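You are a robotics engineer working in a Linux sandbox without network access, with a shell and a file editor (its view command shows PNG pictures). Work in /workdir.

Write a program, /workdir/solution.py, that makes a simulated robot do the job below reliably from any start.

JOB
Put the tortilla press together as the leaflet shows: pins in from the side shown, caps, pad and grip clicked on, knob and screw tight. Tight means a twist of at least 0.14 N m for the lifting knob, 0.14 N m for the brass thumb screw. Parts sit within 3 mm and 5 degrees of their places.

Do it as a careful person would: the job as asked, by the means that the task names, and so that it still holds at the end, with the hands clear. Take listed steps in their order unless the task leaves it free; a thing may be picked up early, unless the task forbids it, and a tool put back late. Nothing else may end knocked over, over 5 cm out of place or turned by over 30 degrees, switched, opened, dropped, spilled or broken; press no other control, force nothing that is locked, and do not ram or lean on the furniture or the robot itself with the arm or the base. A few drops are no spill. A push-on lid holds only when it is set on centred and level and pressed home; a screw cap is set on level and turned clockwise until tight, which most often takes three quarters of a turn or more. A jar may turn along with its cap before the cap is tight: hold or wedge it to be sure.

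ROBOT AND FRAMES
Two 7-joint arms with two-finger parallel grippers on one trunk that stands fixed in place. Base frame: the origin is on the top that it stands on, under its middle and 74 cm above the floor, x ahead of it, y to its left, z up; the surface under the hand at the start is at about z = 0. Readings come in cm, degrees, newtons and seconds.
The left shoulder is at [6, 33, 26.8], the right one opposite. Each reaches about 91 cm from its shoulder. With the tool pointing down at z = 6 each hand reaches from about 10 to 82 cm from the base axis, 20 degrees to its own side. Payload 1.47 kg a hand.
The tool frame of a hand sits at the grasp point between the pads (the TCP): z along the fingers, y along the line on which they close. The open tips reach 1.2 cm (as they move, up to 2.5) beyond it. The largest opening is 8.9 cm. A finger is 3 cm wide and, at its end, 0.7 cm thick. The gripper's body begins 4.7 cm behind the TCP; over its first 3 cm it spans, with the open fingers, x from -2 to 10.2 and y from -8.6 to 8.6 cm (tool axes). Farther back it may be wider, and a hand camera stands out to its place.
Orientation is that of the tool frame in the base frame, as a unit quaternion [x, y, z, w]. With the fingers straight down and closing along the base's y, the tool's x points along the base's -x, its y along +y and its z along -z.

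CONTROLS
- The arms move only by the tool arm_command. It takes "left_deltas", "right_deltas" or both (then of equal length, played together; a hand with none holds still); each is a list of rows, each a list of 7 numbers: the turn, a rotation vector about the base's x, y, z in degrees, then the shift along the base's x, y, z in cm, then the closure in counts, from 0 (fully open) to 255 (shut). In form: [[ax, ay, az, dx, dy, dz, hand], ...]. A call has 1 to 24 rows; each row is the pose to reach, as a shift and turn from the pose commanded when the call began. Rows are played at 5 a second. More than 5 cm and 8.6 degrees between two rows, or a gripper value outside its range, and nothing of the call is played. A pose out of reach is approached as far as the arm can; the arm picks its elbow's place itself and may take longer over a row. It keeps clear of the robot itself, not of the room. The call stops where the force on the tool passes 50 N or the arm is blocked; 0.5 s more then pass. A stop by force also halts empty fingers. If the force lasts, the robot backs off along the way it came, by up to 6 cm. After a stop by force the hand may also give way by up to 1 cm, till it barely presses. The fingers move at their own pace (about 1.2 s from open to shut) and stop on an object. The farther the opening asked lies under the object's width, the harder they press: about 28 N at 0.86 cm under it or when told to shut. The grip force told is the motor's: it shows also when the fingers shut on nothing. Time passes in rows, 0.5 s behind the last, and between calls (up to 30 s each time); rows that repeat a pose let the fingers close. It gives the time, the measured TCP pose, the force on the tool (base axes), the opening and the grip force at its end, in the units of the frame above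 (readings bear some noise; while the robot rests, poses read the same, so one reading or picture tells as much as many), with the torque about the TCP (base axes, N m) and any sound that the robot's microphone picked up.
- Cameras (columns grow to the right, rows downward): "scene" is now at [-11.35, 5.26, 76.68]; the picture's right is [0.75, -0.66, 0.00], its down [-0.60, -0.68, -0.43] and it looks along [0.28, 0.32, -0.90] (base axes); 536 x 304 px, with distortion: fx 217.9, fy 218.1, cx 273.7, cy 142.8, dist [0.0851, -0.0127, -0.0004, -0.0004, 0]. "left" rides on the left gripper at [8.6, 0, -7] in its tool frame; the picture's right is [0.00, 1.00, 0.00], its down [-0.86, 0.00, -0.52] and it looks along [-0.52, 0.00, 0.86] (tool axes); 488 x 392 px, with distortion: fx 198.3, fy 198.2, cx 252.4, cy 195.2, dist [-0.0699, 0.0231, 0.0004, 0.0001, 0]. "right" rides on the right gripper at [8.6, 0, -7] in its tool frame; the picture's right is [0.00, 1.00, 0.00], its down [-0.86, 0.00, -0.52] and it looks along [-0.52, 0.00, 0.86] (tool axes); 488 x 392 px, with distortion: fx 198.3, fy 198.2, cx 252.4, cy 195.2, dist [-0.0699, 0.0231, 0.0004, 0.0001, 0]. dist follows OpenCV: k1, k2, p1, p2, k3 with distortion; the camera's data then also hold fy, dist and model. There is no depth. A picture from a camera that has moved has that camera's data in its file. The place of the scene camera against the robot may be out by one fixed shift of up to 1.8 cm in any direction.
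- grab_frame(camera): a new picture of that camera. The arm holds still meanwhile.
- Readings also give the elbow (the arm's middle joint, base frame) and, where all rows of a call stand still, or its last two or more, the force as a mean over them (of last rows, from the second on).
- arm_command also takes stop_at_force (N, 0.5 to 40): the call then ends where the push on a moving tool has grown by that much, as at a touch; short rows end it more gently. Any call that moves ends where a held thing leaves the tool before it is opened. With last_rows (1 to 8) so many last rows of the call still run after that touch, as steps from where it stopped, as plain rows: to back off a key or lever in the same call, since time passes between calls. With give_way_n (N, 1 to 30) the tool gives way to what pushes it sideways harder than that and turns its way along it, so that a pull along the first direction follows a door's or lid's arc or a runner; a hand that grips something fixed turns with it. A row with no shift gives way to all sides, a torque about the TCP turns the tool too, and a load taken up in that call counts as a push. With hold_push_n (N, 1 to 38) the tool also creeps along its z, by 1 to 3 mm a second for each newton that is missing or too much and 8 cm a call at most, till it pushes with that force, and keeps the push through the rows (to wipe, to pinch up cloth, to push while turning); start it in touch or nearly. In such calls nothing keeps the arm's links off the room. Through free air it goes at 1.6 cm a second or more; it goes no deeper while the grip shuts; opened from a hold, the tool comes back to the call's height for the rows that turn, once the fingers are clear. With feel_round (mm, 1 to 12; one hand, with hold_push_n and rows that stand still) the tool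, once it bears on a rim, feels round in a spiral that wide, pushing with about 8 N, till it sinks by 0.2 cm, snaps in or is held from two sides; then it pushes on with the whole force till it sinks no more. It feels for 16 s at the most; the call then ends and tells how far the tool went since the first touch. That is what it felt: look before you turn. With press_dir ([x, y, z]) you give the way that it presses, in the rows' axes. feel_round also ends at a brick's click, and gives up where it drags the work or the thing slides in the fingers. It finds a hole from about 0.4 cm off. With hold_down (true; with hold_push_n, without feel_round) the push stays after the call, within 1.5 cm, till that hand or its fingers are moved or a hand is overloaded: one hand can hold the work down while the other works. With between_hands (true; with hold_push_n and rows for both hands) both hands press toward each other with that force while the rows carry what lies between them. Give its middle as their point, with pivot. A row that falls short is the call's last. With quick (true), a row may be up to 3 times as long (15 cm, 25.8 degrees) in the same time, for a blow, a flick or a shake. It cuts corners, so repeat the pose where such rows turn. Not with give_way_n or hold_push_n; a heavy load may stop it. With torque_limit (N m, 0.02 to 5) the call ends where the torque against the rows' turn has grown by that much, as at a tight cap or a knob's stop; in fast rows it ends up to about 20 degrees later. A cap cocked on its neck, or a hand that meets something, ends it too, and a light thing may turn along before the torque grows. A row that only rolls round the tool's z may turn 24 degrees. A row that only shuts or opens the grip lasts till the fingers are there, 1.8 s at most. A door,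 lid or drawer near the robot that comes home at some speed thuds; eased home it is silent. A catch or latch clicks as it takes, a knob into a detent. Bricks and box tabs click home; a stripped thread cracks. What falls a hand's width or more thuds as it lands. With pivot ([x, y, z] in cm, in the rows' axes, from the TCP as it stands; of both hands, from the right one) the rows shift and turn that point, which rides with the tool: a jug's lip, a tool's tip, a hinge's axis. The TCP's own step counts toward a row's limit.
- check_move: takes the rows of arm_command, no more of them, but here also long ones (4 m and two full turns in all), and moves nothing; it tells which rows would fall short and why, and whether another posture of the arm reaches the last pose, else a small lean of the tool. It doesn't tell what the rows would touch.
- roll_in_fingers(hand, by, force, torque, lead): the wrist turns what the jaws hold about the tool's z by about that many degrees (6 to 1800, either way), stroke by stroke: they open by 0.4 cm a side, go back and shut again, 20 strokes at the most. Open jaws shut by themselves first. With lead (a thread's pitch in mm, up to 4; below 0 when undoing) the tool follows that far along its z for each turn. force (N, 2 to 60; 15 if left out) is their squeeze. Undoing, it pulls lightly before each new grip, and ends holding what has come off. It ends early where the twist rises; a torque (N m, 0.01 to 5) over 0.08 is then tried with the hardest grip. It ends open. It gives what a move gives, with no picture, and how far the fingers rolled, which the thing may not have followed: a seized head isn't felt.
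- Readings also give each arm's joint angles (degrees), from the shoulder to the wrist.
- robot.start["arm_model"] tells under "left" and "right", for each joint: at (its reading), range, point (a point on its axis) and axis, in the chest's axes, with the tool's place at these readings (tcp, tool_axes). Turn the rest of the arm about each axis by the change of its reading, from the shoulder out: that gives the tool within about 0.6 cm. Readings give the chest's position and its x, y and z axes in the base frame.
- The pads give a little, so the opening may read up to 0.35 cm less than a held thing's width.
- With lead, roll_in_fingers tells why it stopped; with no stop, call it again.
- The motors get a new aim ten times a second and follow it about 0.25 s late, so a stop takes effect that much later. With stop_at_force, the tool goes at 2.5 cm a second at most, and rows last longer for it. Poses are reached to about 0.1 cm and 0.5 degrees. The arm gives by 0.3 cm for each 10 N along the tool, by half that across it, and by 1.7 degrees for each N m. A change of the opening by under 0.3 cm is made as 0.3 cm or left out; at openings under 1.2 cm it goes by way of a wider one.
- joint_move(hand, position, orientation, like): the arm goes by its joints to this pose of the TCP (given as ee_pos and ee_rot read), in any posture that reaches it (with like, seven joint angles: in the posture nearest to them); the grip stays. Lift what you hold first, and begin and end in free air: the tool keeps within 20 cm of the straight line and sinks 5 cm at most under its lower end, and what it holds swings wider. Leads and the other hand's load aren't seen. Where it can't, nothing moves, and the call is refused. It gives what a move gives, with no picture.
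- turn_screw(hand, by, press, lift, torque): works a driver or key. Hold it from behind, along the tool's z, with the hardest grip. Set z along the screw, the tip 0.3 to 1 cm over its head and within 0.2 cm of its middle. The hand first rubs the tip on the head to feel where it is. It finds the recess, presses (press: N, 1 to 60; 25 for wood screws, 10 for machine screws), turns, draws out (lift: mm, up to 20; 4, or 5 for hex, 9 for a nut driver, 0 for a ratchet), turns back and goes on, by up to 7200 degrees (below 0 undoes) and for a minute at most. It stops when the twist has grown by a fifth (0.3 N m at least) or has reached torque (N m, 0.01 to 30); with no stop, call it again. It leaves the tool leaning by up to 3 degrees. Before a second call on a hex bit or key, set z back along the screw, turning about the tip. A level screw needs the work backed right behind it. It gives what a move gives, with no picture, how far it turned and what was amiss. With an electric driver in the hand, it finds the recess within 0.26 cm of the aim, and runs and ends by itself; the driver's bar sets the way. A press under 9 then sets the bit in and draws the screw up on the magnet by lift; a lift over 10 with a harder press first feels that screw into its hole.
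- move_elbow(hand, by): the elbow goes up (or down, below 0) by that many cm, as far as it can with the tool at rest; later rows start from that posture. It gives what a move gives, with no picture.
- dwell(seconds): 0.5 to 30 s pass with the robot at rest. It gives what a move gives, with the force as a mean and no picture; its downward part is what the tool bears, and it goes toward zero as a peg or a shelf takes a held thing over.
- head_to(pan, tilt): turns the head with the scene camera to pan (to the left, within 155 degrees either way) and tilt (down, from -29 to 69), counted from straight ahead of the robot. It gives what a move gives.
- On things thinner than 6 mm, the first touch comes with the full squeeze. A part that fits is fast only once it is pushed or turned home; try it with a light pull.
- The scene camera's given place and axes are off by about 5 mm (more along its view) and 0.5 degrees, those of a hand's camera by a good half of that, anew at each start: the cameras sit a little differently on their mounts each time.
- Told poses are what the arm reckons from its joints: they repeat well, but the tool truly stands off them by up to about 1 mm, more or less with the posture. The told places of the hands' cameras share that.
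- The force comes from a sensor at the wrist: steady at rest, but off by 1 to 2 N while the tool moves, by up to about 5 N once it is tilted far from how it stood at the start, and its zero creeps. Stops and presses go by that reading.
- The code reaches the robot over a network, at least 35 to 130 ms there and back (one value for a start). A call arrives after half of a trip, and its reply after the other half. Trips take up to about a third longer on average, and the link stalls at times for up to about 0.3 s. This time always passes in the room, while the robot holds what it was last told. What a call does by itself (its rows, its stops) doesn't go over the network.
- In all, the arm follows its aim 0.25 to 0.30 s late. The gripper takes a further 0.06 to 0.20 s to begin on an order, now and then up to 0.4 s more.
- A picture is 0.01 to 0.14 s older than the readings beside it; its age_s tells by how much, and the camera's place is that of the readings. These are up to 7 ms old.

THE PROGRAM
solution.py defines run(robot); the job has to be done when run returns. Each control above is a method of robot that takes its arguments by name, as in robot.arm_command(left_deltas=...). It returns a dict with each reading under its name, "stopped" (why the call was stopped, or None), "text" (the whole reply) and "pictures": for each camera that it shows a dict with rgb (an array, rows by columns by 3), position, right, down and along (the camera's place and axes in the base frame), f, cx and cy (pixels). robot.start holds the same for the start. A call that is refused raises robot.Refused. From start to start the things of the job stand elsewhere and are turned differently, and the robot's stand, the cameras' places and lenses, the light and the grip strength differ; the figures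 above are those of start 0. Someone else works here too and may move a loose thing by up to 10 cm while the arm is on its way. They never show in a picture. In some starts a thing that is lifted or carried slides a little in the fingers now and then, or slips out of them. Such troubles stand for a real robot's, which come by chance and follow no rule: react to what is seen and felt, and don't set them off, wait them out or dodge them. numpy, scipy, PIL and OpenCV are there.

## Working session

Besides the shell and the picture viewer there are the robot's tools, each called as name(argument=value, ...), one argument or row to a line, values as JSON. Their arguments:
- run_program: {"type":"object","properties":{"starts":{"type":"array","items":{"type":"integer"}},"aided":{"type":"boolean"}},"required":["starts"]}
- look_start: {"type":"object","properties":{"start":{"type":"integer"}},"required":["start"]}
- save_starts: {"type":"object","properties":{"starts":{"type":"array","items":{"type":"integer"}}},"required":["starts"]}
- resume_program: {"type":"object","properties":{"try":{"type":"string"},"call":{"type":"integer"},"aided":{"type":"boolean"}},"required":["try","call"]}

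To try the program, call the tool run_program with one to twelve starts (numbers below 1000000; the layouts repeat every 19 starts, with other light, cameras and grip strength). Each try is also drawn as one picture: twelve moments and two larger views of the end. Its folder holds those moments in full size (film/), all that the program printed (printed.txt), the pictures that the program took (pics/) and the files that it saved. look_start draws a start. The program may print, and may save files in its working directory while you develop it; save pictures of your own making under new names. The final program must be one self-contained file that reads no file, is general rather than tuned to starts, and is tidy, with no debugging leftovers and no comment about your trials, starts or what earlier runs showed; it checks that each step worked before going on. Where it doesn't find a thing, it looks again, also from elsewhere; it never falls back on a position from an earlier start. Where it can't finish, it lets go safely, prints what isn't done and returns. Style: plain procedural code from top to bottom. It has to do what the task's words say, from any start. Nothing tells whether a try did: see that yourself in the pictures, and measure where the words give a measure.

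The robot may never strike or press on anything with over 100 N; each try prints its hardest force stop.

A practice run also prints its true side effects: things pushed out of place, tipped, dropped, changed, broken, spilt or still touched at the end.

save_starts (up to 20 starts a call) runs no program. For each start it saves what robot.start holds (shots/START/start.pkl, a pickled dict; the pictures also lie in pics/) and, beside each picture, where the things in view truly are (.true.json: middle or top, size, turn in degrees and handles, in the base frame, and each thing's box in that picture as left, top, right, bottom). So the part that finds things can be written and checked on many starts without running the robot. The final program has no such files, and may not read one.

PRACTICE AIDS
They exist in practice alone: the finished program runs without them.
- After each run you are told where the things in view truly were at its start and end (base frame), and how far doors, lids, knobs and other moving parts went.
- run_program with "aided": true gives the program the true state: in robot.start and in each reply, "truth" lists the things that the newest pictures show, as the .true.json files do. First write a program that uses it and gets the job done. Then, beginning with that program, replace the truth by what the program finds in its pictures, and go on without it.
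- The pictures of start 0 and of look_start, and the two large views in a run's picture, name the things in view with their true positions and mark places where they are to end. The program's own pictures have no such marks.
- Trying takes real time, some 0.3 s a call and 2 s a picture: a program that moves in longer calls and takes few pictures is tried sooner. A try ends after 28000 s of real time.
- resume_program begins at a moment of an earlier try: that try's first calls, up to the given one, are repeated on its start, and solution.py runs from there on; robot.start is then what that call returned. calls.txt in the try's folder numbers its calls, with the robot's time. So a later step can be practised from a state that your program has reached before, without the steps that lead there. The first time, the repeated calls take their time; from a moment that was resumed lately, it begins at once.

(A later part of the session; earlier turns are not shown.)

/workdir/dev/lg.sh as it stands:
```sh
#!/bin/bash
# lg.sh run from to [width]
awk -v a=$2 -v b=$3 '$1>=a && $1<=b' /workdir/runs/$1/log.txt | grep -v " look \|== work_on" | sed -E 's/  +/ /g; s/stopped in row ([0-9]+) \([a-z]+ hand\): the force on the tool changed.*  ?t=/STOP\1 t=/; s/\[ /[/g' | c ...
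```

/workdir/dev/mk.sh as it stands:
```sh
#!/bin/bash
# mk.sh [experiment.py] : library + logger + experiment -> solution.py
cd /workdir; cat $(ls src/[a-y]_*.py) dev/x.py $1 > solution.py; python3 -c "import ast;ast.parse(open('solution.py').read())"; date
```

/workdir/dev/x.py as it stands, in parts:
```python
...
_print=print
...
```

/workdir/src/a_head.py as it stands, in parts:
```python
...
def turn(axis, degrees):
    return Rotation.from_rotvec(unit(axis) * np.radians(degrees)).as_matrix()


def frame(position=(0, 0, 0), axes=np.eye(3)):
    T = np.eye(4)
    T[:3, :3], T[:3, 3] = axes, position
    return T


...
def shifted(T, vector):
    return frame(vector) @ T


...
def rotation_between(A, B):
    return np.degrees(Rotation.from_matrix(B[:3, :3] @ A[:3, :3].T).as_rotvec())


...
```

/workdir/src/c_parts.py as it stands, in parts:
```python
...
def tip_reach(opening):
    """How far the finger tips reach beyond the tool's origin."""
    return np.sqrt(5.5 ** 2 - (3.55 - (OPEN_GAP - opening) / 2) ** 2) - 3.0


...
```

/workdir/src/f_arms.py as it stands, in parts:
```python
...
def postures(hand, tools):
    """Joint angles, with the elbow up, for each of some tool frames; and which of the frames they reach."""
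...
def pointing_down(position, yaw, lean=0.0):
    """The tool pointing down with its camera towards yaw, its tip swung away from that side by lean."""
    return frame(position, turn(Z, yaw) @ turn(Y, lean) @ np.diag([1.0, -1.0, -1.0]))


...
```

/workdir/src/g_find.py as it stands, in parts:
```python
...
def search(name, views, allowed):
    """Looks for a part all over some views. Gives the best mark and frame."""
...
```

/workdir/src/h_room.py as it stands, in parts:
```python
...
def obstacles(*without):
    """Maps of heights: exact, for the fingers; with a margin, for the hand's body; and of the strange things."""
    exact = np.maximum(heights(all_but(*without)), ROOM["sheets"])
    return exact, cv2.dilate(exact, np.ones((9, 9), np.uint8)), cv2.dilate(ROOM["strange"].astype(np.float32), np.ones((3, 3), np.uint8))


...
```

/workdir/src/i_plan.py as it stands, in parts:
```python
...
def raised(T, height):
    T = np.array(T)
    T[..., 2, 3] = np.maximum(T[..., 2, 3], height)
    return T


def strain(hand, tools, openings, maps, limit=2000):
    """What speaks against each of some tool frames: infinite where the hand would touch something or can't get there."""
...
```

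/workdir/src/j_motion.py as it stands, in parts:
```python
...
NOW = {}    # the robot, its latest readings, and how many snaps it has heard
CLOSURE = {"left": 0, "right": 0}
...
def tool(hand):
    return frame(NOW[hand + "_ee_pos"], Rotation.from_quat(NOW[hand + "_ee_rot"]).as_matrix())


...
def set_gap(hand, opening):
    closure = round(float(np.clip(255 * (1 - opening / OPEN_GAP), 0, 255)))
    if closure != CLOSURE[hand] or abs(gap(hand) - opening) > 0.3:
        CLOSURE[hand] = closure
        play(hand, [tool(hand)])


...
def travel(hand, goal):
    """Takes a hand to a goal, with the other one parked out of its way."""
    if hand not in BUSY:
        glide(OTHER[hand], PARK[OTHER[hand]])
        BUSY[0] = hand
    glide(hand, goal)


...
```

```bash
cd /workdir; dev/lg.sh 032_start16 180 212 200 | grep -v loose | head -24; dev/lg.sh 032_start18 246 284 200 | grep -v loose | head -30
```

```text
 182 326.6 travelled right [12.17 15.81 11.92] x19.8 z[0.01 0. -1. ] q[80. 12. 3. 121. -2. 47. 64.]
 190 332.9 push left 8.29 lim 6 at [12.15 15.8 11.91]
 191 334.0 PRINT knob: the fingers met something on their way to the knob
 191 334.0 fetch knob
 191 334.0 way_to_seat right cost 2.2 start-tool [11.38 16.17 3.66] x10.0 z[-0. 0. -1.] goal-tool [30.36 33.6 7.24] x90.0 z[0.01 0. -1. ]
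 193 337.6 travelled right [11.32 15.41 11.74] x10.4 z[0. 0. -1.] q[80. 12. 4. 122. -1. 46. 74.]
 200 342.4 push left 8.01 lim 6 at [11.31 15.4 11.63]
 201 343.5 PRINT knob: the fingers met something on their way to the knob
 201 343.5 fetch knob
 201 343.5 way_to_seat right cost 2.2 start-tool [11.38 16.18 3.65] x-160.0 z[-0. 0. -1.] goal-tool [30.36 33.6 7.24] x90.0 z[0.01 0. -1. ]
 204 353.2 travelled right [11.41 15.77 11.72] x-163.2 z[0. -0. -1.] q[76. 12. 8. 121. -2. 47. -111.]
 208 357.0 push left 0.08 lim 6 at [11.48 16.21 3.56]
 210 359.6 closed on knob gap 2.75 at [11.5 16.26 3.68] x-159.7 z[0. -0. -1.]
 211 361.1 push left 0.10 lim 10 at [11.4 16.27 5.2 ]
 211 361.1 deliver knob
 249 444.9 travelled right [4.6 6.8 11.3] x50.1 z[-0.32 -0.39 -0.86] q[82. 15. 1. 118. 16. 74. 25.]
 257 450.7 push left 7.61 lim 6 at [4.64 6.81 11. ]
 258 451.8 PRINT pad: the fingers met something on their way to the pad
 258 451.8 fetch pad
 258 451.8 way_to_seat None
 258 451.8 way_by_table left cost 13.8 start-tool [4.71 6.71 3.39] x40.0 z[-0.38 -0.32 -0.87] goal-tool [15.12 -6.71 3.36] x-60.0 z[-0.25 0.43 -0.87] cpu 2.2
 261 459.4 . joint l [13.93, 72.0, 36.01] F [0. -0.1 -0.2] gap 8.48 t=461.2
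 263 469.5 travelled left [4.71 6.73 11.39] x39.8 z[-0.38 -0.33 -0.87] q[52. -48. 28. 176. 64. 55. 72.]
 271 476.0 push left 6.56 lim 6 at [4.83 6.79 9.95]
 272 477.1 PRINT pad: the fingers met something on their way to the pad
 272 477.1 fetch pad
 272 477.1 way_to_seat None
 272 477.1 way_by_table right cost 19.2 start-tool [5.58 7.45 2.73] x-140.0 z[-0.66 -0.56 -0.5 ] goal-tool [15. -5.09 2.69] x-90.0 z[-0. -0.87 -0.5 ] cpu 2.2
 274 480.7 . joint l [5.21, 7.08, 18.02] F [-0.4 -0.1 0. ] gap 4.28 t=481.9
 278 496.6 travelled right [5.53 7.41 10.71] x-139.4 z[-0.66 -0.56 -0.5 ] q[92. 40. -23. 96. 37. 107. -164.]
 282 500.1 push left 0.06 lim 6 at [5.66 7.44 2.77]
 283 501.6 closed on pad gap 2.36 at [5.66 7.44 2.77] x-140.2 z[-0.66 -0.56 -0.51]
 284 503.0 push left 0.03 lim 10 at [5.65 7.44 4.24]
 284 503.0 set_down 
```

```bash
cd /workdir; cat > dev/e40.py <<'E'
def chk(hand,frames):
    here=tool(hand)
    rows=[[*map(float,rotation_between(here,T)),*map(float,T[:3,3]-here[:3,3]),CLOSURE[hand]] for T in frames]
    try: r=NOW['robot']._r.check_move(**{hand+'_deltas':rows})
    except Exception as e: return 'REF '+str(e)
    return r['text']
def exp(robot):
    res=[]
    p=np.array([14.8,29.5,0.3])
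    _print(chk('left',[shifted(tool('left'),-8*Z)]))
    _print(NOW['robot']._r.check_move(left_deltas=[[0,0,0,0,0,-8,CLOSURE['left']]]).keys())
    for hand in ('left','right'):
        travel(hand,pointing_down((24,27,22),0 if hand=='left' else 60))
        set_gap(hand,4.3)
        for lean,way,yaw in [(0,0,y) for y in range(-180,180,45)]+[(l,w,y) for l in (15,30,45,60) for w in (-90,-55,-20,15,50) for y in (0,180)]:
            T=pointing_down(p+Z*1.5*np.sin(np.radians(lean)),way+yaw,lean*(1 if y_==0 else -1) if (y_:=yaw if lean else 0) or True else 0)@frame(-Z*tip_reach(2.4)) if False else None
            s=1 if yaw==0 or lean==0 else -1
            T=pointing_down(p+Z*1.5*np.sin(np.radians(lean)),way+yaw,lean*s)@frame(-Z*tip_reach(2.4))
            t=chk(hand,[raised(T,20),shifted(T,8*Z),T])
            q,ok=postures(hand,T[None]); c=strain(hand,T[None],(2.4,4.3),obstacles('pad'))[0]
            res.append((hand,lean,way,yaw,T,t))
            _print(hand[0],lean,way,yaw,'c%.1f'%c,q[0].round(),'OK' if 'every row' in t else t[:400].replace('\n',' | '),file=open('chk.txt','a'))
    pickle.dump(res,open('chk.pkl','wb'))
E
python3 dev/emb.py 032_start17 167 dev/e40.py
```

```text
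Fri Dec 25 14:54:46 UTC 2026
state of call 167
```

resume_program(
  try="032_start17",
  call=167,
  aided=true,
)

```text
start 17: the program ran to its end; ended at 326 s after 103 calls; force stops 0; side effects: none; picture: runs/033_start17/film.png
truly, at the start (base frame, cm): press base middle [24.0, 48.0, 2.4], turned -104.0 degrees; press liner middle [42.7, 70.6, 1.2], turned -97.0 degrees; top plate middle [21.3, 73.4, 1.6], turned 12.0 degrees; press lever middle [34.7, 32.0, 3.3], turned -94.0 degrees; hinge pin middle [24.0, 23.3, 2.1], turned 176.0 degrees; hinge pin middle [28.9, 23.0, 2.1], turned 176.0 degrees; pin cap middle [23.6, 16.3, 1.6], turned 176.0 degrees; pin cap middle [28.6, 15.9, 1.6], turned 176.0 degrees; lever pad middle [14.8, 29.5, 0.7], turned -68.0 degrees; lifting knob middle [7.2, 17.1, 1.5], turned 71.0 degrees; brass thumb screw middle [50.5, 20.7, 0.9], turned 67.0 degrees; lever grip middle [41.2, 24.9, 1.9], turned -94.0 degrees; cheese cube middle [42.0, 1.3, 1.7], turned -82.0 degrees; cheese cube middle [35.5, 1.3, 1.7], turned -90.0 degrees; sausage slice middle [42.0, 7.3, 1.5], turned -82.0 degrees; sausage slice middle [35.5, 7.3, 1.5], turned -90.0 degrees
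truly, at the end (base frame, cm): press base middle [29.1, 50.5, 2.4], turned -94.0 degrees; press liner middle [29.0, 48.9, 3.4], turned -94.0 degrees; top plate middle [30.6, 50.4, 4.0], turned -94.0 degrees; press lever middle [34.7, 32.0, 3.3], turned -94.0 degrees; hinge pin middle [24.0, 23.3, 2.1], turned 176.0 degrees; pin cap middle [23.6, 16.3, 1.6], turned 176.0 degrees; lever pad middle [14.8, 29.5, 0.7], turned -68.0 degrees; lifting knob middle [7.2, 17.1, 1.5], turned 71.0 degrees; brass thumb screw middle [50.5, 20.7, 0.9], turned 67.0 degrees; lever grip middle [41.3, 24.9, 1.9], turned -94.0 degrees; parts board middle [35.5, 24.4, 2.6], turned -94.0 degrees; sausage slice middle [29.0, 7.3, 1.5], turned -98.0 degrees; sausage slice middle [35.5, 7.3, 1.5], turned -90.0 degrees; cheese cube middle [29.0, 1.3, 1.7], turned -98.0 degrees; long tasting plate middle [35.5, 4.5, 0.4], turned -90.0 degrees; sausage slice middle [42.0, 7.3, 1.5], turned -82.0 degrees
left hand would fall short: row 1 (row 1: the arm would meet the robot's body; short by 7.6 cm and 0.0 degrees; no clear posture reaches the last pose from here)
dict_keys(['stopped', 'text', 'left hand would fall short', 'truth', 'pictures'])
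[172 318] cpu 2
```

```bash
cd /workdir; sed -E 's/(left|right) hand would fall short: //; s/the arm would //g; s/ and [0-9.]+ degrees//g; s/short by //g; s/  +/ /g; s/no clear posture reaches the last pose from here/NOPOST/; s/the robot.s //g' runs/033_start17/chk.txt | cut -c1-170
```

```text
l 0 0 -180 cinf [ -9. -112. 74. 178. 62. 117. 171.] row 1, 2, 3 (row 1: meet body; 3.5 cm; NOPOST)
l 0 0 -135 cinf [ -36. -112. 72. 178. 63. 121. -171.] row 1, 2, 3 (row 1: meet body; 3.3 cm; NOPOST)
l 0 0 -90 cinf [ 86. -112. -62. 178. -54. 121. -2.] row 1, 2, 3 (row 1: meet body; 2.7 cm; NOPOST)
l 0 0 -45 cinf [ 84. -112. -68. 178. -60. 121. 42.] row 1, 2, 3 (row 1: meet body; 2.4 cm; NOPOST)
l 0 0 0 cinf [ -42. -112. 62. 178. 55. 121. -44.] row 1, 2, 3 (row 1: meet body; 3.2 cm; NOPOST)
l 0 0 45 cinf [ 85. -112. -64. 178. -57. 121. 133.] row 1, 2, 3 (row 1: meet body; 3.6 cm; NOPOST)
l 0 0 90 cinf [ 81. -112. -67. 178. -59. 121. 171.] row 1, 2, 3 (row 1: meet body; 4.1 cm; NOPOST)
l 0 0 135 cinf [ 37. -112. -70. 178. -56. 116. 171.] row 1, 2, 3 (row 1: meet body; 4.0 cm; NOPOST)
l 15 -90 0 cinf [ 100. -112. -87. 178. -80. 131. 13.] row 1, 2, 3 (row 1: meet body; 1.1 cm; NOPOST)
l 15 -90 180 cinf [ 82. -112. -89. 178. -82. 127. 171.] row 1, 2, 3 (row 1: meet body; 3.8 cm; NOPOST)
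l 15 -55 0 cinf [ 84. -112. -89. 178. -79. 127. 33.] row 2, 3 (row 2: meet body; 8.3 cm; NOPOST)
l 15 -55 180 cinf [ 48. -30. -21. 178. -20. 54. 171.] row 1, 2, 3 (row 1: meet body; 1.2 cm; NOPOST)
l 15 -20 0 cinf [ -27. -112. 92. 178. 78. 123. -52.] row 3 (row 3: meet body; 7.9 cm; NOPOST; it does with the tool turned by [14.0, -5.0, -4.0] degrees about the base ax
l 15 -20 180 cinf [ 36. -30. -23. 178. -14. 53. -171.] row 1, 2, 3 (row 1: meet body; 2.2 cm; NOPOST)
l 15 15 0 cinf [ -43. -112. 89. 178. 79. 127. -31.] row 1, 2, 3 (row 1: meet body; 0.6 cm; NOPOST)
l 15 15 180 cinf [ -9. -31. 26. 178. 24. 55. -171.] row 1, 2, 3 (row 1: meet body; 3.2 cm; NOPOST)
l 15 50 0 cinf [ -58. -112. 87. 178. 80. 131. -11.] row 1, 2, 3 (row 1: meet body; 1.9 cm; NOPOST)
l 15 50 180 cinf [ -42. -112. 89. 178. 82. 127. -171.] row 1, 2, 3 (row 1: meet body; 3.4 cm; NOPOST)
l 30 -90 0 cinf [104. -47. -62. 178. -55. 78. 9.] row 2, 3 (row 2: meet body; 7.2 cm; NOPOST)
l 30 -90 180 cinf [ 77. -27. -24. 178. -30. 59. 171.] row 1, 2, 3 (row 1: meet body; 3.4 cm; NOPOST)
l 30 -55 0 c4.3 [ 39. -22. 1. 177. -9. 55. -8.] row 3 (row 3: meet body; 7.8 cm; NOPOST; it does with the tool turned by [-14.0, 1.0, 5.0] degrees about the base axes)
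l 30 -55 180 cinf [ 37. -22. 3. 177. -8. 55. 171.] row 2, 3 (row 2: meet body; 8.1 cm; NOPOST)
l 30 -20 0 c2.8 [ 21. -20. -0. 175. 0. 55. 0.] OK
l 30 -20 180 cinf [ 42. -22. -26. 175. -11. 56. -171.] row 2, 3 (row 2: meet body; 8.8 cm; NOPOST; it does with the tool turned by [-5.0, 13.0, 5.0] degrees about the bas
l 30 15 0 cinf [ 3. -23. -1. 177. 10. 55. 9.] row 2, 3 (row 2: meet body; 6.9 cm; NOPOST)
l 30 15 180 cinf [ 3. -23. -1. 177. 10. 55. -171.] row 2, 3 (row 2: meet body; 7.4 cm; NOPOST)
l 30 50 0 cinf [-66. -55. 68. 178. 60. 85. -12.] row 1, 2, 3 (row 1: meet body; 0.4 cm; NOPOST)
l 30 50 180 cinf [ -37. -27. 27. 178. 32. 60. -171.] row 1, 2, 3 (row 1: meet body; 3.5 cm; NOPOST)
l 45 -90 0 cinf [ 65. -7. 1. 170. -19. 60. -8.] row 2, 3 (row 2: meet body; 6.9 cm; NOPOST)
l 45 -90 180 c6.0 [ 55. -7. 12. 170. -18. 60. 171.] row 1, 2, 3 (row 1: meet body; 2.3 cm; NOPOST)
l 45 -55 0 cinf [ 43. -1. 0. 164. -10. 62. -4.] row 3 (row 3: meet body; 7.3 cm; another posture of the arm reaches the last pose)
l 45 -55 180 c10.0 [-29. -5. 74. 164. -4. 62. 171.] row 3 (row 3: meet body; 7.3 cm; another posture of the arm reaches the last pose)
l 45 -20 0 cinf [ 21. 0. -0. 162. 0. 63. 0.] OK
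l 45 -20 180 c10.1 [ -70. 9. 88. 162. -9. 64. -171.] OK
l 45 15 0 cinf [ -2. -2. -0. 164. 11. 62. 4.] row 3 (row 3: meet body; 7.8 cm; NOPOST; it does with the tool turned by [20.0, -17.0, -15.0] degrees about the base axes)
l 45 15 180 cinf [ 66. -5. -69. 164. 5. 62. -171.] row 3 (row 3: meet body; 7.8 cm; NOPOST; it does with the tool turned by [20.0, -17.0, -15.0] degrees about the base ax
l 45 50 0 cinf [-24. -7. -1. 171. 20. 60. 8.] row 2, 3 (row 2: meet body; 7.6 cm; NOPOST)
l 45 50 180 c5.9 [ -17. -7. -8. 171. 19. 60. -171.] row 1, 2, 3 (row 1: meet body; 3.0 cm; NOPOST)
l 60 -90 0 cinf [ 71. 12. -1. 158. -18. 69. -4.] row 2, 3 (row 2: meet body; 6.4 cm; NOPOST)
l 60 -90 180 c8.6 [ 98. 14. -26. 158. -12. 67. 171.] row 1, 2, 3 (row 1: meet body; 0.3 cm; NOPOST)
l 60 -55 0 cinf [ 45. 16. -0. 152. -9. 72. -2.] row 3 (row 3: meet body; 6.6 cm; another posture of the arm reaches the last pose)
l 60 -55 180 cinf [ 72. 18. -25. 152. -2. 72. 171.] row 3 (row 3: meet body; 6.6 cm; another posture of the arm reaches the last pose)
l 60 -20 0 cinf [ 20. 17. 0. 149. 0. 74. 0.] OK
l 60 -20 180 cinf [ 54. 20. -30. 149. 9. 74. 171.] row 2, 3 (row 2: meet body; 2.0 cm; another posture of the arm reaches the last pose)
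l 60 15 0 cinf [ -4. 16. 0. 152. 10. 72. 3.] row 3 (row 3: meet body; 7.6 cm; NOPOST; it does with the tool turned by [8.0, -9.0, -9.0] degrees about the base axes)
l 60 15 180 cinf [ -30. 17. 24. 152. 3. 71. -171.] row 3 (row 3: meet body; 7.6 cm; NOPOST; it does with the tool turned by [8.0, -9.0, -9.0] degrees about the base axes)
l 60 50 0 cinf [-30. 12. 1. 159. 19. 68. 4.] row 2, 3 (row 2: meet body; 7.9 cm; NOPOST)
l 60 50 180 cinf [ -58. 13. 27. 159. 13. 67. -171.] row 1, 2, 3 (row 1: meet body; 0.5 cm; NOPOST)
r 0 0 -180 cinf [ 82. 45. -0. 85. 0. 50. -98.] row 1, 2, 3 (row 1: meet the other arm; 9.5 cm; NOPOST)
r 0 0 -135 cinf [ 82. 45. 0. 85. -0. 50. -143.] row 1, 2, 3 (row 1: meet the other arm; 9.5 cm; NOPOST)
r 0 0 -90 cinf [ 83. 45. -2. 85. 2. 50. 171.] row 1, 2, 3 (row 1: meet the other arm; 8.3 cm; NOPOST)
r 0 0 -45 cinf [ 82. 45. -0. 85. 0. 50. 127.] row 1, 2, 3 (row 1: meet the other arm; 8.0 cm; NOPOST)
r 0 0 0 cinf [82. 45. 0. 85. -0. 50. 82.] row 1, 2, 3 (row 1: meet the other arm; 7.6 cm; NOPOST)
r 0 0 45 cinf [82. 45. -0. 85. 0. 50. 37.] row 1, 2, 3 (row 1: meet the other arm; 8.7 cm; NOPOST)
r 0 0 90 cinf [82. 45. 0. 85. -0. 50. -8.] row 1, 2, 3 (row 1: meet the other arm; 9.2 cm; NOPOST)
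r 0 0 135 cinf [ 82. 45. -0. 85. 0. 50. -53.] row 1, 2, 3 (row 1: meet the other arm; 9.4 cm; NOPOST)
r 15 -90 0 cinf [ 81. 36. 1. 106. 4. 23. 168.] row 1, 2, 3 (row 1: meet the other arm; 7.8 cm; NOPOST)
r 15 -90 180 cinf [ 81. 36. 1. 106. 4. 23. -12.] row 1, 2, 3 (row 1: meet the other arm; 9.1 cm; NOPOST)
r 15 -55 0 cinf [ 76. 39. 4. 100. 16. 32. 121.] row 1, 2, 3 (row 1: meet the other arm; 7.3 cm; NOPOST)
r 15 -55 180 cinf [ 76. 39. 4. 100. 16. 32. -59.] row 1, 2, 3 (row 1: meet the other arm; 8.9 cm; NOPOST)
r 15 -20 0 cinf [75. 44. 3. 89. 17. 47. 85.] row 1, 2, 3 (row 1: meet the other arm; 6.9 cm; NOPOST; it does with the tool turned by [-6.0, 13.0, 3.0] degrees about the b
r 15 -20 180 cinf [ 75. 44. 3. 89. 17. 47. -95.] row 1, 2, 3 (row 1: meet the other arm; 8.8 cm; NOPOST; it does with the tool turned by [10.0, 28.0, 0.0] degrees about t
r 15 15 0 cinf [76. 51. 2. 73. 13. 63. 56.] row 1, 2, 3 (row 1: meet the other arm; 6.7 cm; NOPOST)
r 15 15 180 cinf [ 76. 51. 2. 73. 13. 63. -124.] row 1, 2, 3 (row 1: meet the other arm; 9.0 cm; NOPOST)
r 15 50 0 cinf [78. 59. 1. 58. 6. 76. 27.] row 1, 2, 3 (row 1: meet the other arm; 7.8 cm; NOPOST)
r 15 50 180 cinf [ 78. 59. 1. 58. 6. 76. -153.] row 1, 2, 3 (row 1: meet the other arm; 9.3 cm; NOPOST)
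r 30 -90 0 cinf [ 72. 35. 10. 119. 8. -3. 161.] row 1, 2, 3 (row 1: meet the other arm; 7.2 cm; NOPOST)
r 30 -90 180 cinf [ 72. 35. 10. 119. 8. -3. -19.] row 1, 2, 3 (row 1: meet the other arm; 9.1 cm; NOPOST)
r 30 -55 0 cinf [ 70. 36. 9. 107. 47. 23. 90.] row 1, 2, 3 (row 1: meet the other arm; 6.1 cm; NOPOST; it does with the tool turned by [-14.0, 1.0, 5.0] degrees about the
r 30 -55 180 cinf [ 70. 36. 9. 107. 47. 23. -90.] row 1, 2, 3 (row 1: meet the other arm; 8.5 cm; NOPOST)
r 30 -20 0 c4.1 [68. 45. 6. 88. 34. 51. 69.] row 1, 2, 3 (row 1: meet the other arm; 5.4 cm; another posture of the arm reaches the last pose)
r 30 -20 180 cinf [ 68. 45. 6. 88. 34. 51. -111.] row 1, 2, 3 (row 1: meet the other arm; 8.2 cm; NOPOST; it does with the tool turned by [-5.0, 13.0, 5.0] degrees about 
r 30 15 0 cinf [70. 62. 4. 55. 22. 81. 50.] row 1, 2, 3 (row 1: meet the other arm; 5.3 cm; NOPOST)
r 30 15 180 cinf [ 70. 62. 4. 55. 22. 81. -130.] row 1, 2, 3 (row 1: meet the other arm; 8.4 cm; NOPOST)
r 30 50 0 cinf [ 75. 84. 8. 13. 5. 109. 29.] row 1, 2, 3 (row 1: meet the other arm; 6.3 cm; NOPOST)
r 30 50 180 cinf [ 75. 84. 8. 13. 5. 109. -151.] row 1, 2, 3 (row 1: meet the other arm; 9.0 cm; NOPOST)
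r 45 -90 0 cinf [ 66. 40. 13. 126. -8. -29. 171.] row 1, 2, 3 (row 1: meet the other arm; 5.4 cm; NOPOST)
r 45 -90 180 cinf [ 69. 39. 9. 126. -12. -29. -3.] row 1, 2, 3 (row 1: meet the other arm; 9.1 cm; NOPOST)
r 45 -55 0 cinf [ 68. 37. 8. 109. 82. 30. 55.] row 1, 2, 3 (row 1: meet the other arm; 2.7 cm; another posture of the arm reaches the last pose)
r 45 -55 180 cinf [ 68. 37. 8. 109. 82. 30. -125.] row 1, 2, 3 (row 1: meet the other arm; 8.2 cm; another posture of the arm reaches the last pose)
r 45 -20 0 cinf [62. 49. 7. 85. 47. 59. 56.] OK
r 45 -20 180 cinf [ 62. 49. 7. 85. 47. 59. -124.] row 1, 2, 3 (row 1: meet the other arm; 7.7 cm; another posture of the arm reaches the last pose)
r 45 15 0 cinf [ 65. 87. 19. 15. 17. 105. 56.] row 1, 2, 3 (row 1: the arm is stretched; 4.2 cm; NOPOST; it does with the tool turned by [20.0, -17.0, -15.0] degrees abou
r 45 15 180 cinf [ 65. 87. 19. 15. 17. 105. -124.] row 1, 2, 3 (row 1: meet the other arm; 8.0 cm; NOPOST; it does with the tool turned by [20.0, -17.0, -15.0] degrees ab
r 45 50 0 cinf [ 72. 88. 13. 10. 6. 121. 30.] row 1, 2, 3 (row 1: the arm is stretched; 6.1 cm; NOPOST)
r 45 50 180 cinf [ 72. 88. 13. 10. 6. 121. -150.] row 1, 2, 3 (row 1: meet the other arm; 8.9 cm; NOPOST)
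r 60 -90 0 cinf [ 66. 50. 12. 127. -12. -54. 171.] row 1, 2, 3 (row 1: meet the other arm; 2.8 cm; NOPOST)
r 60 -90 180 cinf [ 70. 49. 7. 126. -13. -54. -5.] row 1, 2, 3 (row 1: meet the other arm; 9.1 cm; NOPOST)
r 60 -55 0 cinf [ 63. 39. 7. 110. 100. 44. 34.] row 1, 3 (row 1: meet the other arm; 0.7 cm; another posture of the arm reaches the last pose)
r 60 -55 180 cinf [ 63. 39. 7. 110. 100. 44. -146.] row 1, 2, 3 (row 1: meet the other arm; 7.9 cm; another posture of the arm reaches the last pose)
r 60 -20 0 cinf [56. 56. 9. 80. 57. 70. 48.] OK
r 60 -20 180 cinf [ 56. 56. 9. 80. 57. 70. -132.] row 1, 2, 3 (row 1: meet the other arm; 7.4 cm; another posture of the arm reaches the last pose)
r 60 15 0 cinf [ 60. 93. 26. 13. 19. 113. 57.] row 1, 2, 3 (row 1: the arm is stretched; 5.4 cm; NOPOST; it does with the tool turned by [14.0, 4.0, -26.0] degrees about 
r 60 15 180 cinf [ 60. 93. 26. 13. 19. 113. -123.] row 1, 2, 3 (row 1: meet the other arm; 7.7 cm; NOPOST; it does with the tool turned by [15.0, 4.0, -26.0] degrees abou
r 60 50 0 cinf [ 69. 92. 18. 8. 6. 131. 33.] row 1, 2, 3 (row 1: the arm is stretched; 6.9 cm; NOPOST)
r 60 50 180 cinf [ 69. 92. 18. 8. 6. 131. -147.] row 1, 2, 3 (row 1: meet the other arm; 8.7 cm; NOPOST)
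```

```bash
cd /workdir; cat > dev/e41.py <<'E'
import re
def chk(hand,frames):
    here=tool(hand)
    rows=[[*map(float,rotation_between(here,T)),*map(float,T[:3,3]-here[:3,3]),CLOSURE[hand]] for T in frames]
    try: r=NOW['robot']._r.check_move(**{hand+'_deltas':rows})
    except Exception as e: return 'REF '+str(e)
    return r['text']
def exp(robot):
    f=open('chk.txt','w')
    for hand,centre,bearings,spot in (('left',(6,33),(-90,-67,-45,-22,0,22,45,90),(30,33)),('left',(0,0),(30,60,90),(25,15)),('right',(6,33),(-90,-67,-45,-22),(26,20)),('right',(0,0),(0,30,60),(26,10))):
        travel(hand,pointing_down((*spot,20),0))
        for opening in (4.3,1.0):
          set_gap(hand,opening)
          for b in bearings:
            out=[]
            for lean,z in ((30,1),(45,1),(60,1.6),(45,5),(45,9),(45,13)):
                if opening<2 and (lean,z)!=(45,1): continue
                u=turn(Z,b)@X
                def P(d,z): return pointing_down(np.r_[centre,z]+u*d,b,lean)@frame(-Z*tip_reach(opening))
                ds=np.arange(12,3.9,-0.5)
                t=chk(hand,[P(19,16),P(17,z)]+[P(d,z) for d in ds])
                m=re.search(r'\(row (\d+): ([^;]*); short by ([\d.]+)',t)
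                if m:
                    k=int(m[1])-3
                    out.append('%s%.1f'%({True:'b'}.get('body' in m[2],'o' if 'other' in m[2] else '?'),ds[k]+float(m[3])) if k>=0 else 'row%s'%m[1])
                else: out.append('OK')
            _print(hand,centre,opening,b,out,file=f,flush=True)
E
python3 dev/emb.py 032_start17 167 dev/e41.py
```

```text
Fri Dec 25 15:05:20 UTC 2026
state of call 167
```

resume_program(
  try="032_start17",
  call=167,
)

```text
start 17: the program ran to its end; ended at 344 s after 141 calls; force stops 0; side effects: none; picture: runs/034_start17/film.png
truly, at the start (base frame, cm): press base middle [24.0, 48.0, 2.4], turned -104.0 degrees; press liner middle [42.7, 70.6, 1.2], turned -97.0 degrees; top plate middle [21.3, 73.4, 1.6], turned 12.0 degrees; press lever middle [34.7, 32.0, 3.3], turned -94.0 degrees; hinge pin middle [24.0, 23.3, 2.1], turned 176.0 degrees; hinge pin middle [28.9, 23.0, 2.1], turned 176.0 degrees; pin cap middle [23.6, 16.3, 1.6], turned 176.0 degrees; pin cap middle [28.6, 15.9, 1.6], turned 176.0 degrees; lever pad middle [14.8, 29.5, 0.7], turned -68.0 degrees; lifting knob middle [7.2, 17.1, 1.5], turned 71.0 degrees; brass thumb screw middle [50.5, 20.7, 0.9], turned 67.0 degrees; lever grip middle [41.2, 24.9, 1.9], turned -94.0 degrees; cheese cube middle [42.0, 1.3, 1.7], turned -82.0 degrees; cheese cube middle [35.5, 1.3, 1.7], turned -90.0 degrees; sausage slice middle [42.0, 7.3, 1.5], turned -82.0 degrees; sausage slice middle [35.5, 7.3, 1.5], turned -90.0 degrees
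truly, at the end (base frame, cm): press base middle [29.1, 50.5, 2.4], turned -94.0 degrees; press liner middle [29.0, 48.9, 3.4], turned -94.0 degrees; top plate middle [30.6, 50.4, 4.0], turned -94.0 degrees; press lever middle [34.7, 32.0, 3.3], turned -94.0 degrees; hinge pin middle [24.0, 23.3, 2.1], turned 176.0 degrees; pin cap middle [23.6, 16.3, 1.6], turned 176.0 degrees; pin cap middle [38.4, 46.0, 3.5], turned 176.0 degrees; lever pad middle [14.8, 29.5, 0.7], turned -68.0 degrees; lifting knob middle [7.2, 17.1, 1.5], turned 71.0 degrees; lever grip middle [41.3, 24.9, 1.9], turned -94.0 degrees; sausage slice middle [29.0, 7.3, 1.5], turned -98.0 degrees; cheese cube middle [29.0, 1.3, 1.7], turned -98.0 degrees; sausage slice middle [35.5, 7.3, 1.5], turned -90.0 degrees; cheese cube middle [35.5, 1.3, 1.7], turned -90.0 degrees; long tasting plate middle [35.5, 4.5, 0.4], turned -90.0 degrees; sausage slice middle [42.0, 7.3, 1.5], turned -82.0 degrees
[182 344] cpu 1
```

```bash
cd /workdir; cat runs/034_start17/chk.txt | tr -d "',"
```

```text
left (6 33) 4.3 -90 [row2 row2 row2 row2 b7.5 b7.5]
left (6 33) 4.3 -67 [b7.9 b7.2 b7.5 b8.4 b7.3 b7.3]
left (6 33) 4.3 -45 [b8.5 b7.7 b8.0 b8.9 b7.8 b7.7]
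left (6 33) 4.3 -22 [b8.5 b7.9 b8.2 b9.2 b8.1 b8.0]
left (6 33) 4.3 0 [b8.5 b7.9 b8.2 b9.1 b8.1 b8.1]
left (6 33) 4.3 22 [b8.5 b7.9 b8.2 b9.2 b8.1 b8.1]
left (6 33) 4.3 45 [b8.2 b7.7 b8.0 b9.0 b8.1 b8.1]
left (6 33) 4.3 90 [b7.2 b6.6 b6.9 b7.9 b7.6 b7.6]
left (6 33) 1.0 -90 [row2]
left (6 33) 1.0 -67 [b7.2]
left (6 33) 1.0 -45 [b7.8]
left (6 33) 1.0 -22 [b8.1]
left (6 33) 1.0 0 [b8.2]
left (6 33) 1.0 22 [b8.1]
left (6 33) 1.0 45 [b7.8]
left (6 33) 1.0 90 [b6.6]
left (0 0) 4.3 30 [b5.6 b5.3 b5.6 b4.7 OK OK]
left (0 0) 4.3 60 [row1 row1 row1 row1 row1 row1]
left (0 0) 4.3 90 [row1 row1 row1 row1 row1 row1]
left (0 0) 1.0 30 [b5.6]
left (0 0) 1.0 60 [row1]
left (0 0) 1.0 90 [row1]
right (6 33) 4.3 -90 [row2 row2 row2 row2 row2 ?16.8]
right (6 33) 4.3 -67 [b7.7 b7.2 b7.5 b8.5 b7.4 o9.5]
right (6 33) 4.3 -45 [b8.2 b7.7 b8.0 b9.0 b7.9 b7.7]
right (6 33) 4.3 -22 [b8.6 b8.0 b8.3 b9.2 b8.1 b8.1]
right (6 33) 1.0 -90 [row2]
right (6 33) 1.0 -67 [b7.2]
right (6 33) 1.0 -45 [b7.8]
right (6 33) 1.0 -22 [b8.2]
right (0 0) 4.3 0 [b5.6 b5.3 b5.7 b4.7 OK OK]
right (0 0) 4.3 30 [b5.6 b5.3 b5.7 b4.7 OK OK]
right (0 0) 4.3 60 [row1 row1 row1 row1 row1 row1]
right (0 0) 1.0 0 [b5.7]
right (0 0) 1.0 30 [b5.7]
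right (0 0) 1.0 60 [row1]
```

```bash
cd /workdir; dev/lg.sh 032_start10 316 420 190 | grep -v "loose\|let go\| push left 0.0\|load share" | head -90
```

```text
 324 830.2 closed on base gap 5.80 at [38.22 23.92 3.42] x177.5 z[-0. -0. -1.]
 325 830.2 . arm_c r [42.73, 24.12, 3.42] F [-0.2 -0.4 0. ] gap 0.0 stopped in row 10 (right hand): the held thing left the tool; the comm t=832.9
 328 836.5 refit base False share 0.22 col 0.06 [30.58 24.63 0. ] x-92.4 z[0. 0. 1.] ERR [3.38 -0.07 0.24] yaw -2.4
 328 836.5 LOSE base did not follow the hand marks 0
 328 836.5 PRINT front pin: the base did not follow the hand
 328 836.5 find base
 329 841.6 travelled right [29.81 23.2 21.02] x60.2 z[0.09 0.15 -0.98] q[75. 21. -9. 96. 2. 53. 6.]
 331 844.1 travelled right [31.41 23.13 21.07] x119.9 z[-0.09 0.15 -0.98] q[62. 25. 1. 88. 9. 62. -61.]
 333 848.6 travelled right [28.85 24.67 21.04] x-0.1 z[0.17 0. -0.98] q[88. 29. -22. 84. 1. 65. 69.]
 334 848.6 search base mark 1.72 [27.09 24.67 -0.08] x-89.4 z[-0. -0.01 1. ] ERR [-0.11 -0.05 0.16] yaw 0.6 cpu 13.4
 334 848.6 make_room 
 334 848.6 roomier [35.09 24.67 0. ] x-89.4 z[0. 0. 1.] from [27.09 24.67 0. ] x-89.4 z[0. 0. 1.]
 336 868.7 travelled right [39.23 24.75 11.38] x-179.0 z[-0. 0. -1.] q[52. 46. 12. 69. -10. 65. -116.]
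 341 874.4 closed on base gap 5.80 at [39.19 24.75 3.37] x-179.7 z[-0. -0. -1.]
 342 874.4 . arm_c r [44.37, 24.87, 3.44] F [-0.7 -0.4 -0.6] gap 0.0 stopped in row 11 (right hand): the held thing left the tool; the comm t=877.3
 345 880.7 refit base False share 0.21 col 0.03 [32.3 24.74 0. ] x-89.3 z[0. 0. 1.] ERR [3.5 -0.16 0.24] yaw -1.3
 345 880.7 LOSE base did not follow the hand marks 0
 345 880.7 PRINT front pin: the base did not follow the hand
 345 880.7 find base
 346 885.9 travelled right [31.46 23.29 20.95] x59.9 z[0.09 0.16 -0.98] q[70. 22. -5. 94. 1. 54. 5.]
 348 888.4 travelled right [33.13 23.26 21.04] x120.0 z[-0.08 0.15 -0.98] q[56. 27. 8. 86. 5. 62. -60.]
 350 892.9 travelled right [30.57 24.77 21.02] x-0.1 z[0.17 0. -0.98] q[82. 30. -16. 82. -2. 65. 69.]
 351 892.9 search base mark 1.66 [28.75 24.84 -0.09] x-87.7 z[-0. -0. 1.] ERR [-0.06 -0.07 0.15] yaw 0.3 cpu 12.5
 355 917.4 travelled left [19.37 29.27 10.73] x-87.9 z[-0.17 -0.01 -0.98] q[-2. -64. 18. 179. 18. 75. -89.]
 357 918.4 refit base True share 0.81 col 0.48 [28.74 25.02 0. ] x-87.6 z[0. 0. 1.] ERR [-0.06 0.12 0.24] yaw 0.4
 357 918.4 refit front pin True share 0.94 col 0.24 [19.25 24.04 3.58] x91.8 z[-0.03 1. -0.01] ERR [0. -0.01 0.03] tilt 91/88
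 357 918.4 out_of_seat front pin 3.72
 360 924.2 closed on front pin gap 1.56 at [19.2 33.12 5.7 ] x-87.7 z[-0.18 -0.01 -0.98]
 361 924.2 . arm_c l [19.29, 31.39, 5.76] F [1.4 -0.1 3. ] gap 1.56 STOP12 t=927.0
 362 927.0 . arm_c l [19.31, 31.34, 5.78] F [0.3 0.7 3.1] gap 1.56 STOP3 t=928.2
 362 928.2 push left 2.21 lim 6 at [19.31 31.34 5.78]
 364 930.8 PRINT front pin: the front pin does not go home
 366 932.5 . joint l [19.78, 31.42, 17.96] F [0.1 -0.2 0.4] gap 2.72 t=934.2
 367 935.5 travelled left [19.3 29.44 10.65] x-87.5 z[-0.17 -0.01 -0.98] q[10. -63. 2. 180. 4. 73. -78.]
 369 936.7 refit base True share 0.77 col 0.52 [28.73 25.05 0. ] x-87.5 z[0. 0. 1.] ERR [-0.07 0.15 0.24] yaw 0.5
 369 936.7 refit front pin True share 0.94 col 0.17 [19.27 22.29 3.61] x92.0 z[-0.04 1. -0. ] ERR [-0. -0.06 0.1 ] tilt 90/88
 369 936.7 out_of_seat front pin 1.93
 371 940.7 push left 0.12 lim 6 at [19.31 31.29 5.62]
 375 945.2 closed on front pin gap 1.56 at [19.36 31.37 5.74] x-88.0 z[-0.18 0. -0.98]
 376 945.2 . arm_c l [19.36, 30.61, 5.74] F [1. -0.6 0.7] gap 1.56 STOP7 t=947.0
 377 947.0 . arm_c l [19.44, 29.76, 5.78] F [0.7 -2.5 3.8] gap 1.56 STOP7 t=949.0
 378 949.0 . arm_c l [19.46, 29.71, 5.76] F [-0.4 -2.1 4.6] gap 1.56 STOP3 t=950.0
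 378 950.0 push left 0.55 lim 6 at [19.46 29.71 5.76]
 380 952.9 fetch front cap
 380 952.9 way_to_seat right cost 2.3 start-tool [22.17 -5.46 3.7 ] x88.7 z[0. 0. -1.] goal-tool [19.39 18.83 5.7 ] x92.1 z[-0. 0. -1.]
 382 954.6 . joint l [19.84, 29.81, 18.05] F [0.3 -0.4 0.5] gap 2.75 t=956.3
 385 966.0 travelled right [22.15 -5.45 11.68] x88.7 z[-0. -0. -1.] q[96. -23. -38. 155. -20. 45. -14.]
 387 967.6 refit board True share 0.97 col 0.52 [33.81 4.83 0. ] x-91.4 z[0. 0. 1.] ERR [0.01 0.03 0. ] yaw -0.4
 394 975.3 closed on front cap gap 1.56 at [22.12 -5.96 3.74] x89.0 z[-0. 0. -1.]
 395 976.7 deliver front cap
 397 980.0 travelled right [19.38 17.2 9.23] x92.4 z[-0.01 0. -1. ] q[101. 22. -28. 115. 14. 46. -27.]
 398 980.0 refit base True share 0.75 col 0.54 [28.72 24.8 0. ] x-87.3 z[0. 0. 1.] ERR [-0.08 -0.1 0.24] yaw 0.7
 399 983.1 push left 0.17 lim 6 at [19.57 16.74 6.08]
 400 983.1 refit base True share 0.71 col 0.56 [28.75 24.77 0. ] x-87.6 z[0. 0. 1.] ERR [-0.05 -0.13 0.24] yaw 0.4 cpu 1.9
 408 995.1 . joint r [19.53, 18.51, 18.01] F [0.6 -0.3 -0.1] gap 2.75 t=996.6
 410 1000.8 travelled right [19.46 23.06 10.37] x3.1 z[-0.21 0.04 -0.98] q[74. 29. -2. 99. 17. 55. 60.]
 412 1002.4 refit base True share 0.69 col 0.72 [28.67 24.81 0. ] x-87.7 z[0. 0. 1.] ERR [-0.13 -0.09 0.24] yaw 0.3 cpu 1.0
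 412 1002.4 refit front cap False share 0.35 col 0.00 [19.33 21.39 3.6 ] x0.0 z[0.04 -1. 0. ] ERR [-0.43 3.4 2.7 ] tilt 90/180
 412 1002.4 LOSE front cap is not on its seat marks 0
 412 1002.4 PRINT front cap: the front cap is not on its seat
 412 1002.4 find front cap
 416 1010.5 . joint l [14.09, 72.09, 35.98] F [0.5 -0.3 0.3] gap 2.75 t=1011.9
 417 1016.5 travelled left [24.16 17.64 20.29] x-30.2 z[-0.15 0.09 -0.98] q[-13. -53. 42. 150. 30. 86. -23.]
 420 1017.5 . joint l [24.2, 17.67, 20.27] F [0.2 -0.3 0.4] gap 2.75 t=1019.4
```

```bash
cd /workdir; dev/lg.sh 032_start10 288 324 200 | grep -v "loose\|let go\| push left 0.0" | head -50; grep -h -A1 "closed on base" runs/032_*/log.txt runs/027_*/log.txt | grep -v "^--" | cut -c1-150 | sed -E 's/  +/ /g'| grep -B1 "left the tool" | head -20; grep -h "roomier" runs/032_*/log.txt | grep -v False | cut -c1-150 | sed -E 's/  +/ /g; s/z\[0. 0. 1.\]//g'
```

```text
 291 772.1 . joint l [13.96, 71.9, 35.9] F [0.5 -0.4 0.6] gap 8.36 t=773.9
 293 780.4 travelled left [22.58 7.84 12.2 ] x-91.6 z[-0. 0. -1.] q[8. -36. 51. 157. 34. 53. -62.]
 295 782.0 refit board True share 0.95 col 0.64 [33.82 5.01 0. ] x-91.3 z[0. 0. 1.] ERR [0.02 0.21 -0. ] yaw -0.3
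 299 786.9 closed on front pin gap 1.56 at [22.42 7.77 4.19] x-90.5 z[-0. -0. -1.]
 300 788.3 deliver front pin
 302 792.4 travelled left [17.69 37.31 9.08] x-92.1 z[-0.34 0.02 -0.94] q[-21. -49. 12. 177. 4. 70. -108.]
 303 792.4 load share 0.84 n5 moved [0.05 0. -0. ] turned [0. 0. 0.] ERR [0.01 0.03 -0.02] tilt 90/90 TAKEN ERR [0.01 0.07 -0.03] tilt 90/90 s0 0.84
 303 792.4 refit base True share 0.78 col 0.63 [26.01 24.62 0. ] x-92.4 z[0. 0. 1.] ERR [-0.09 0.12 0.24] yaw -0.4
 305 795.2 load share 0.75 n5 moved [-0.02 0.01 0. ] turned [-0. -0. 0.] ERR [-0.05 0.06 -0.05] tilt 90/89 TAKEN ERR [-0.04 0.03 -0.06] tilt 90/89 s0 0.67
 305 795.2 refit base True share 0.78 col 0.48 [26.01 24.62 0. ] x-92.3 z[0. 0. 1.] ERR [-0.09 0.12 0.24] yaw -0.3
 308 801.5 push left 3.88 lim 6 at [17.46 33.58 5.56]
 310 804.1 make_room 
 310 804.1 roomier [35.03 24.67 0. ] x-92.1 z[0. 0. 1.] from [26.03 24.67 0. ] x-92.1 z[0. 0. 1.]
 315 819.0 travelled right [38.12 24.18 11.48] x177.5 z[0. -0. -1.] q[55. 44. 9. 73. -7. 64. -113.]
 324 830.2 closed on base gap 5.80 at [38.22 23.92 3.42] x177.5 z[-0. -0. -1.]
 324 830.2 closed on base gap 5.80 at [38.22 23.92 3.42] x177.5 z[-0. -0. -1.]
 325 830.2 . arm_c r [42.73, 24.12, 3.42] F [-0.2 -0.4 0. ] gap 0.0 stopped in row 10 (right hand): the held thing left the tool; the comm t=83
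 341 874.4 closed on base gap 5.80 at [39.19 24.75 3.37] x-179.7 z[-0. -0. -1.]
 342 874.4 . arm_c r [44.37, 24.87, 3.44] F [-0.7 -0.4 -0.6] gap 0.0 stopped in row 11 (right hand): the held thing left the tool; the comm t=87
--
 139 259.6 closed on base gap 5.79 at [38.64 31.07 3.78] x11.6 z[ 0.25 0.05 -0.97]
 140 259.6 . arm_c l [41.99, 34.46, 3.81] F [-0.4 -0.1 -0.5] gap 1.08 stopped in row 10 (left hand): the held thing left the tool; the comma t=2
 23 36.2 roomier [35.29 26.68 0. ] x-85.8  from [30.29 26.68 0. ] x-85.8 
 310 804.1 roomier [35.03 24.67 0. ] x-92.1  from [26.03 24.67 0. ] x-92.1 
 334 848.6 roomier [35.09 24.67 0. ] x-89.4  from [27.09 24.67 0. ] x-89.4 
 23 36.2 roomier [18.22 63.19 0. ] x168.5  from [17.22 59.19 0. ] x168.5 
 23 36.4 roomier [36.34 29.85 0. ] x-79.8  from [32.34 28.85 0. ] x-79.8 
 25 39.3 roomier [34.91 38.14 0. ] x-90.1  from [29.91 38.14 0. ] x-90.1 
 23 38.2 roomier [33.53 29.06 0. ] x-94.9  from [30.53 28.06 0. ] x-78.9 
 21 35.1 roomier [30.87 52.1 0. ] x-103.8  from [23.87 48.1 0. ] x-103.8 
 23 36.9 roomier [35.82 29.73 0. ] x-78.2  from [33.82 28.73 0. ] x-78.2 
 130 245.9 roomier [38.3 39.81 0. ] x101.5  from [27.3 28.81 0. ] x101.5 
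 27 45.8 roomier [32.67 23.11 0. ] x-108.3  from [22.67 17.11 0. ] x-108.3 
 50 107.9 roomier [33.84 21.44 0. ] x-97.5  from [30.84 21.44 0. ] x-97.5 
```

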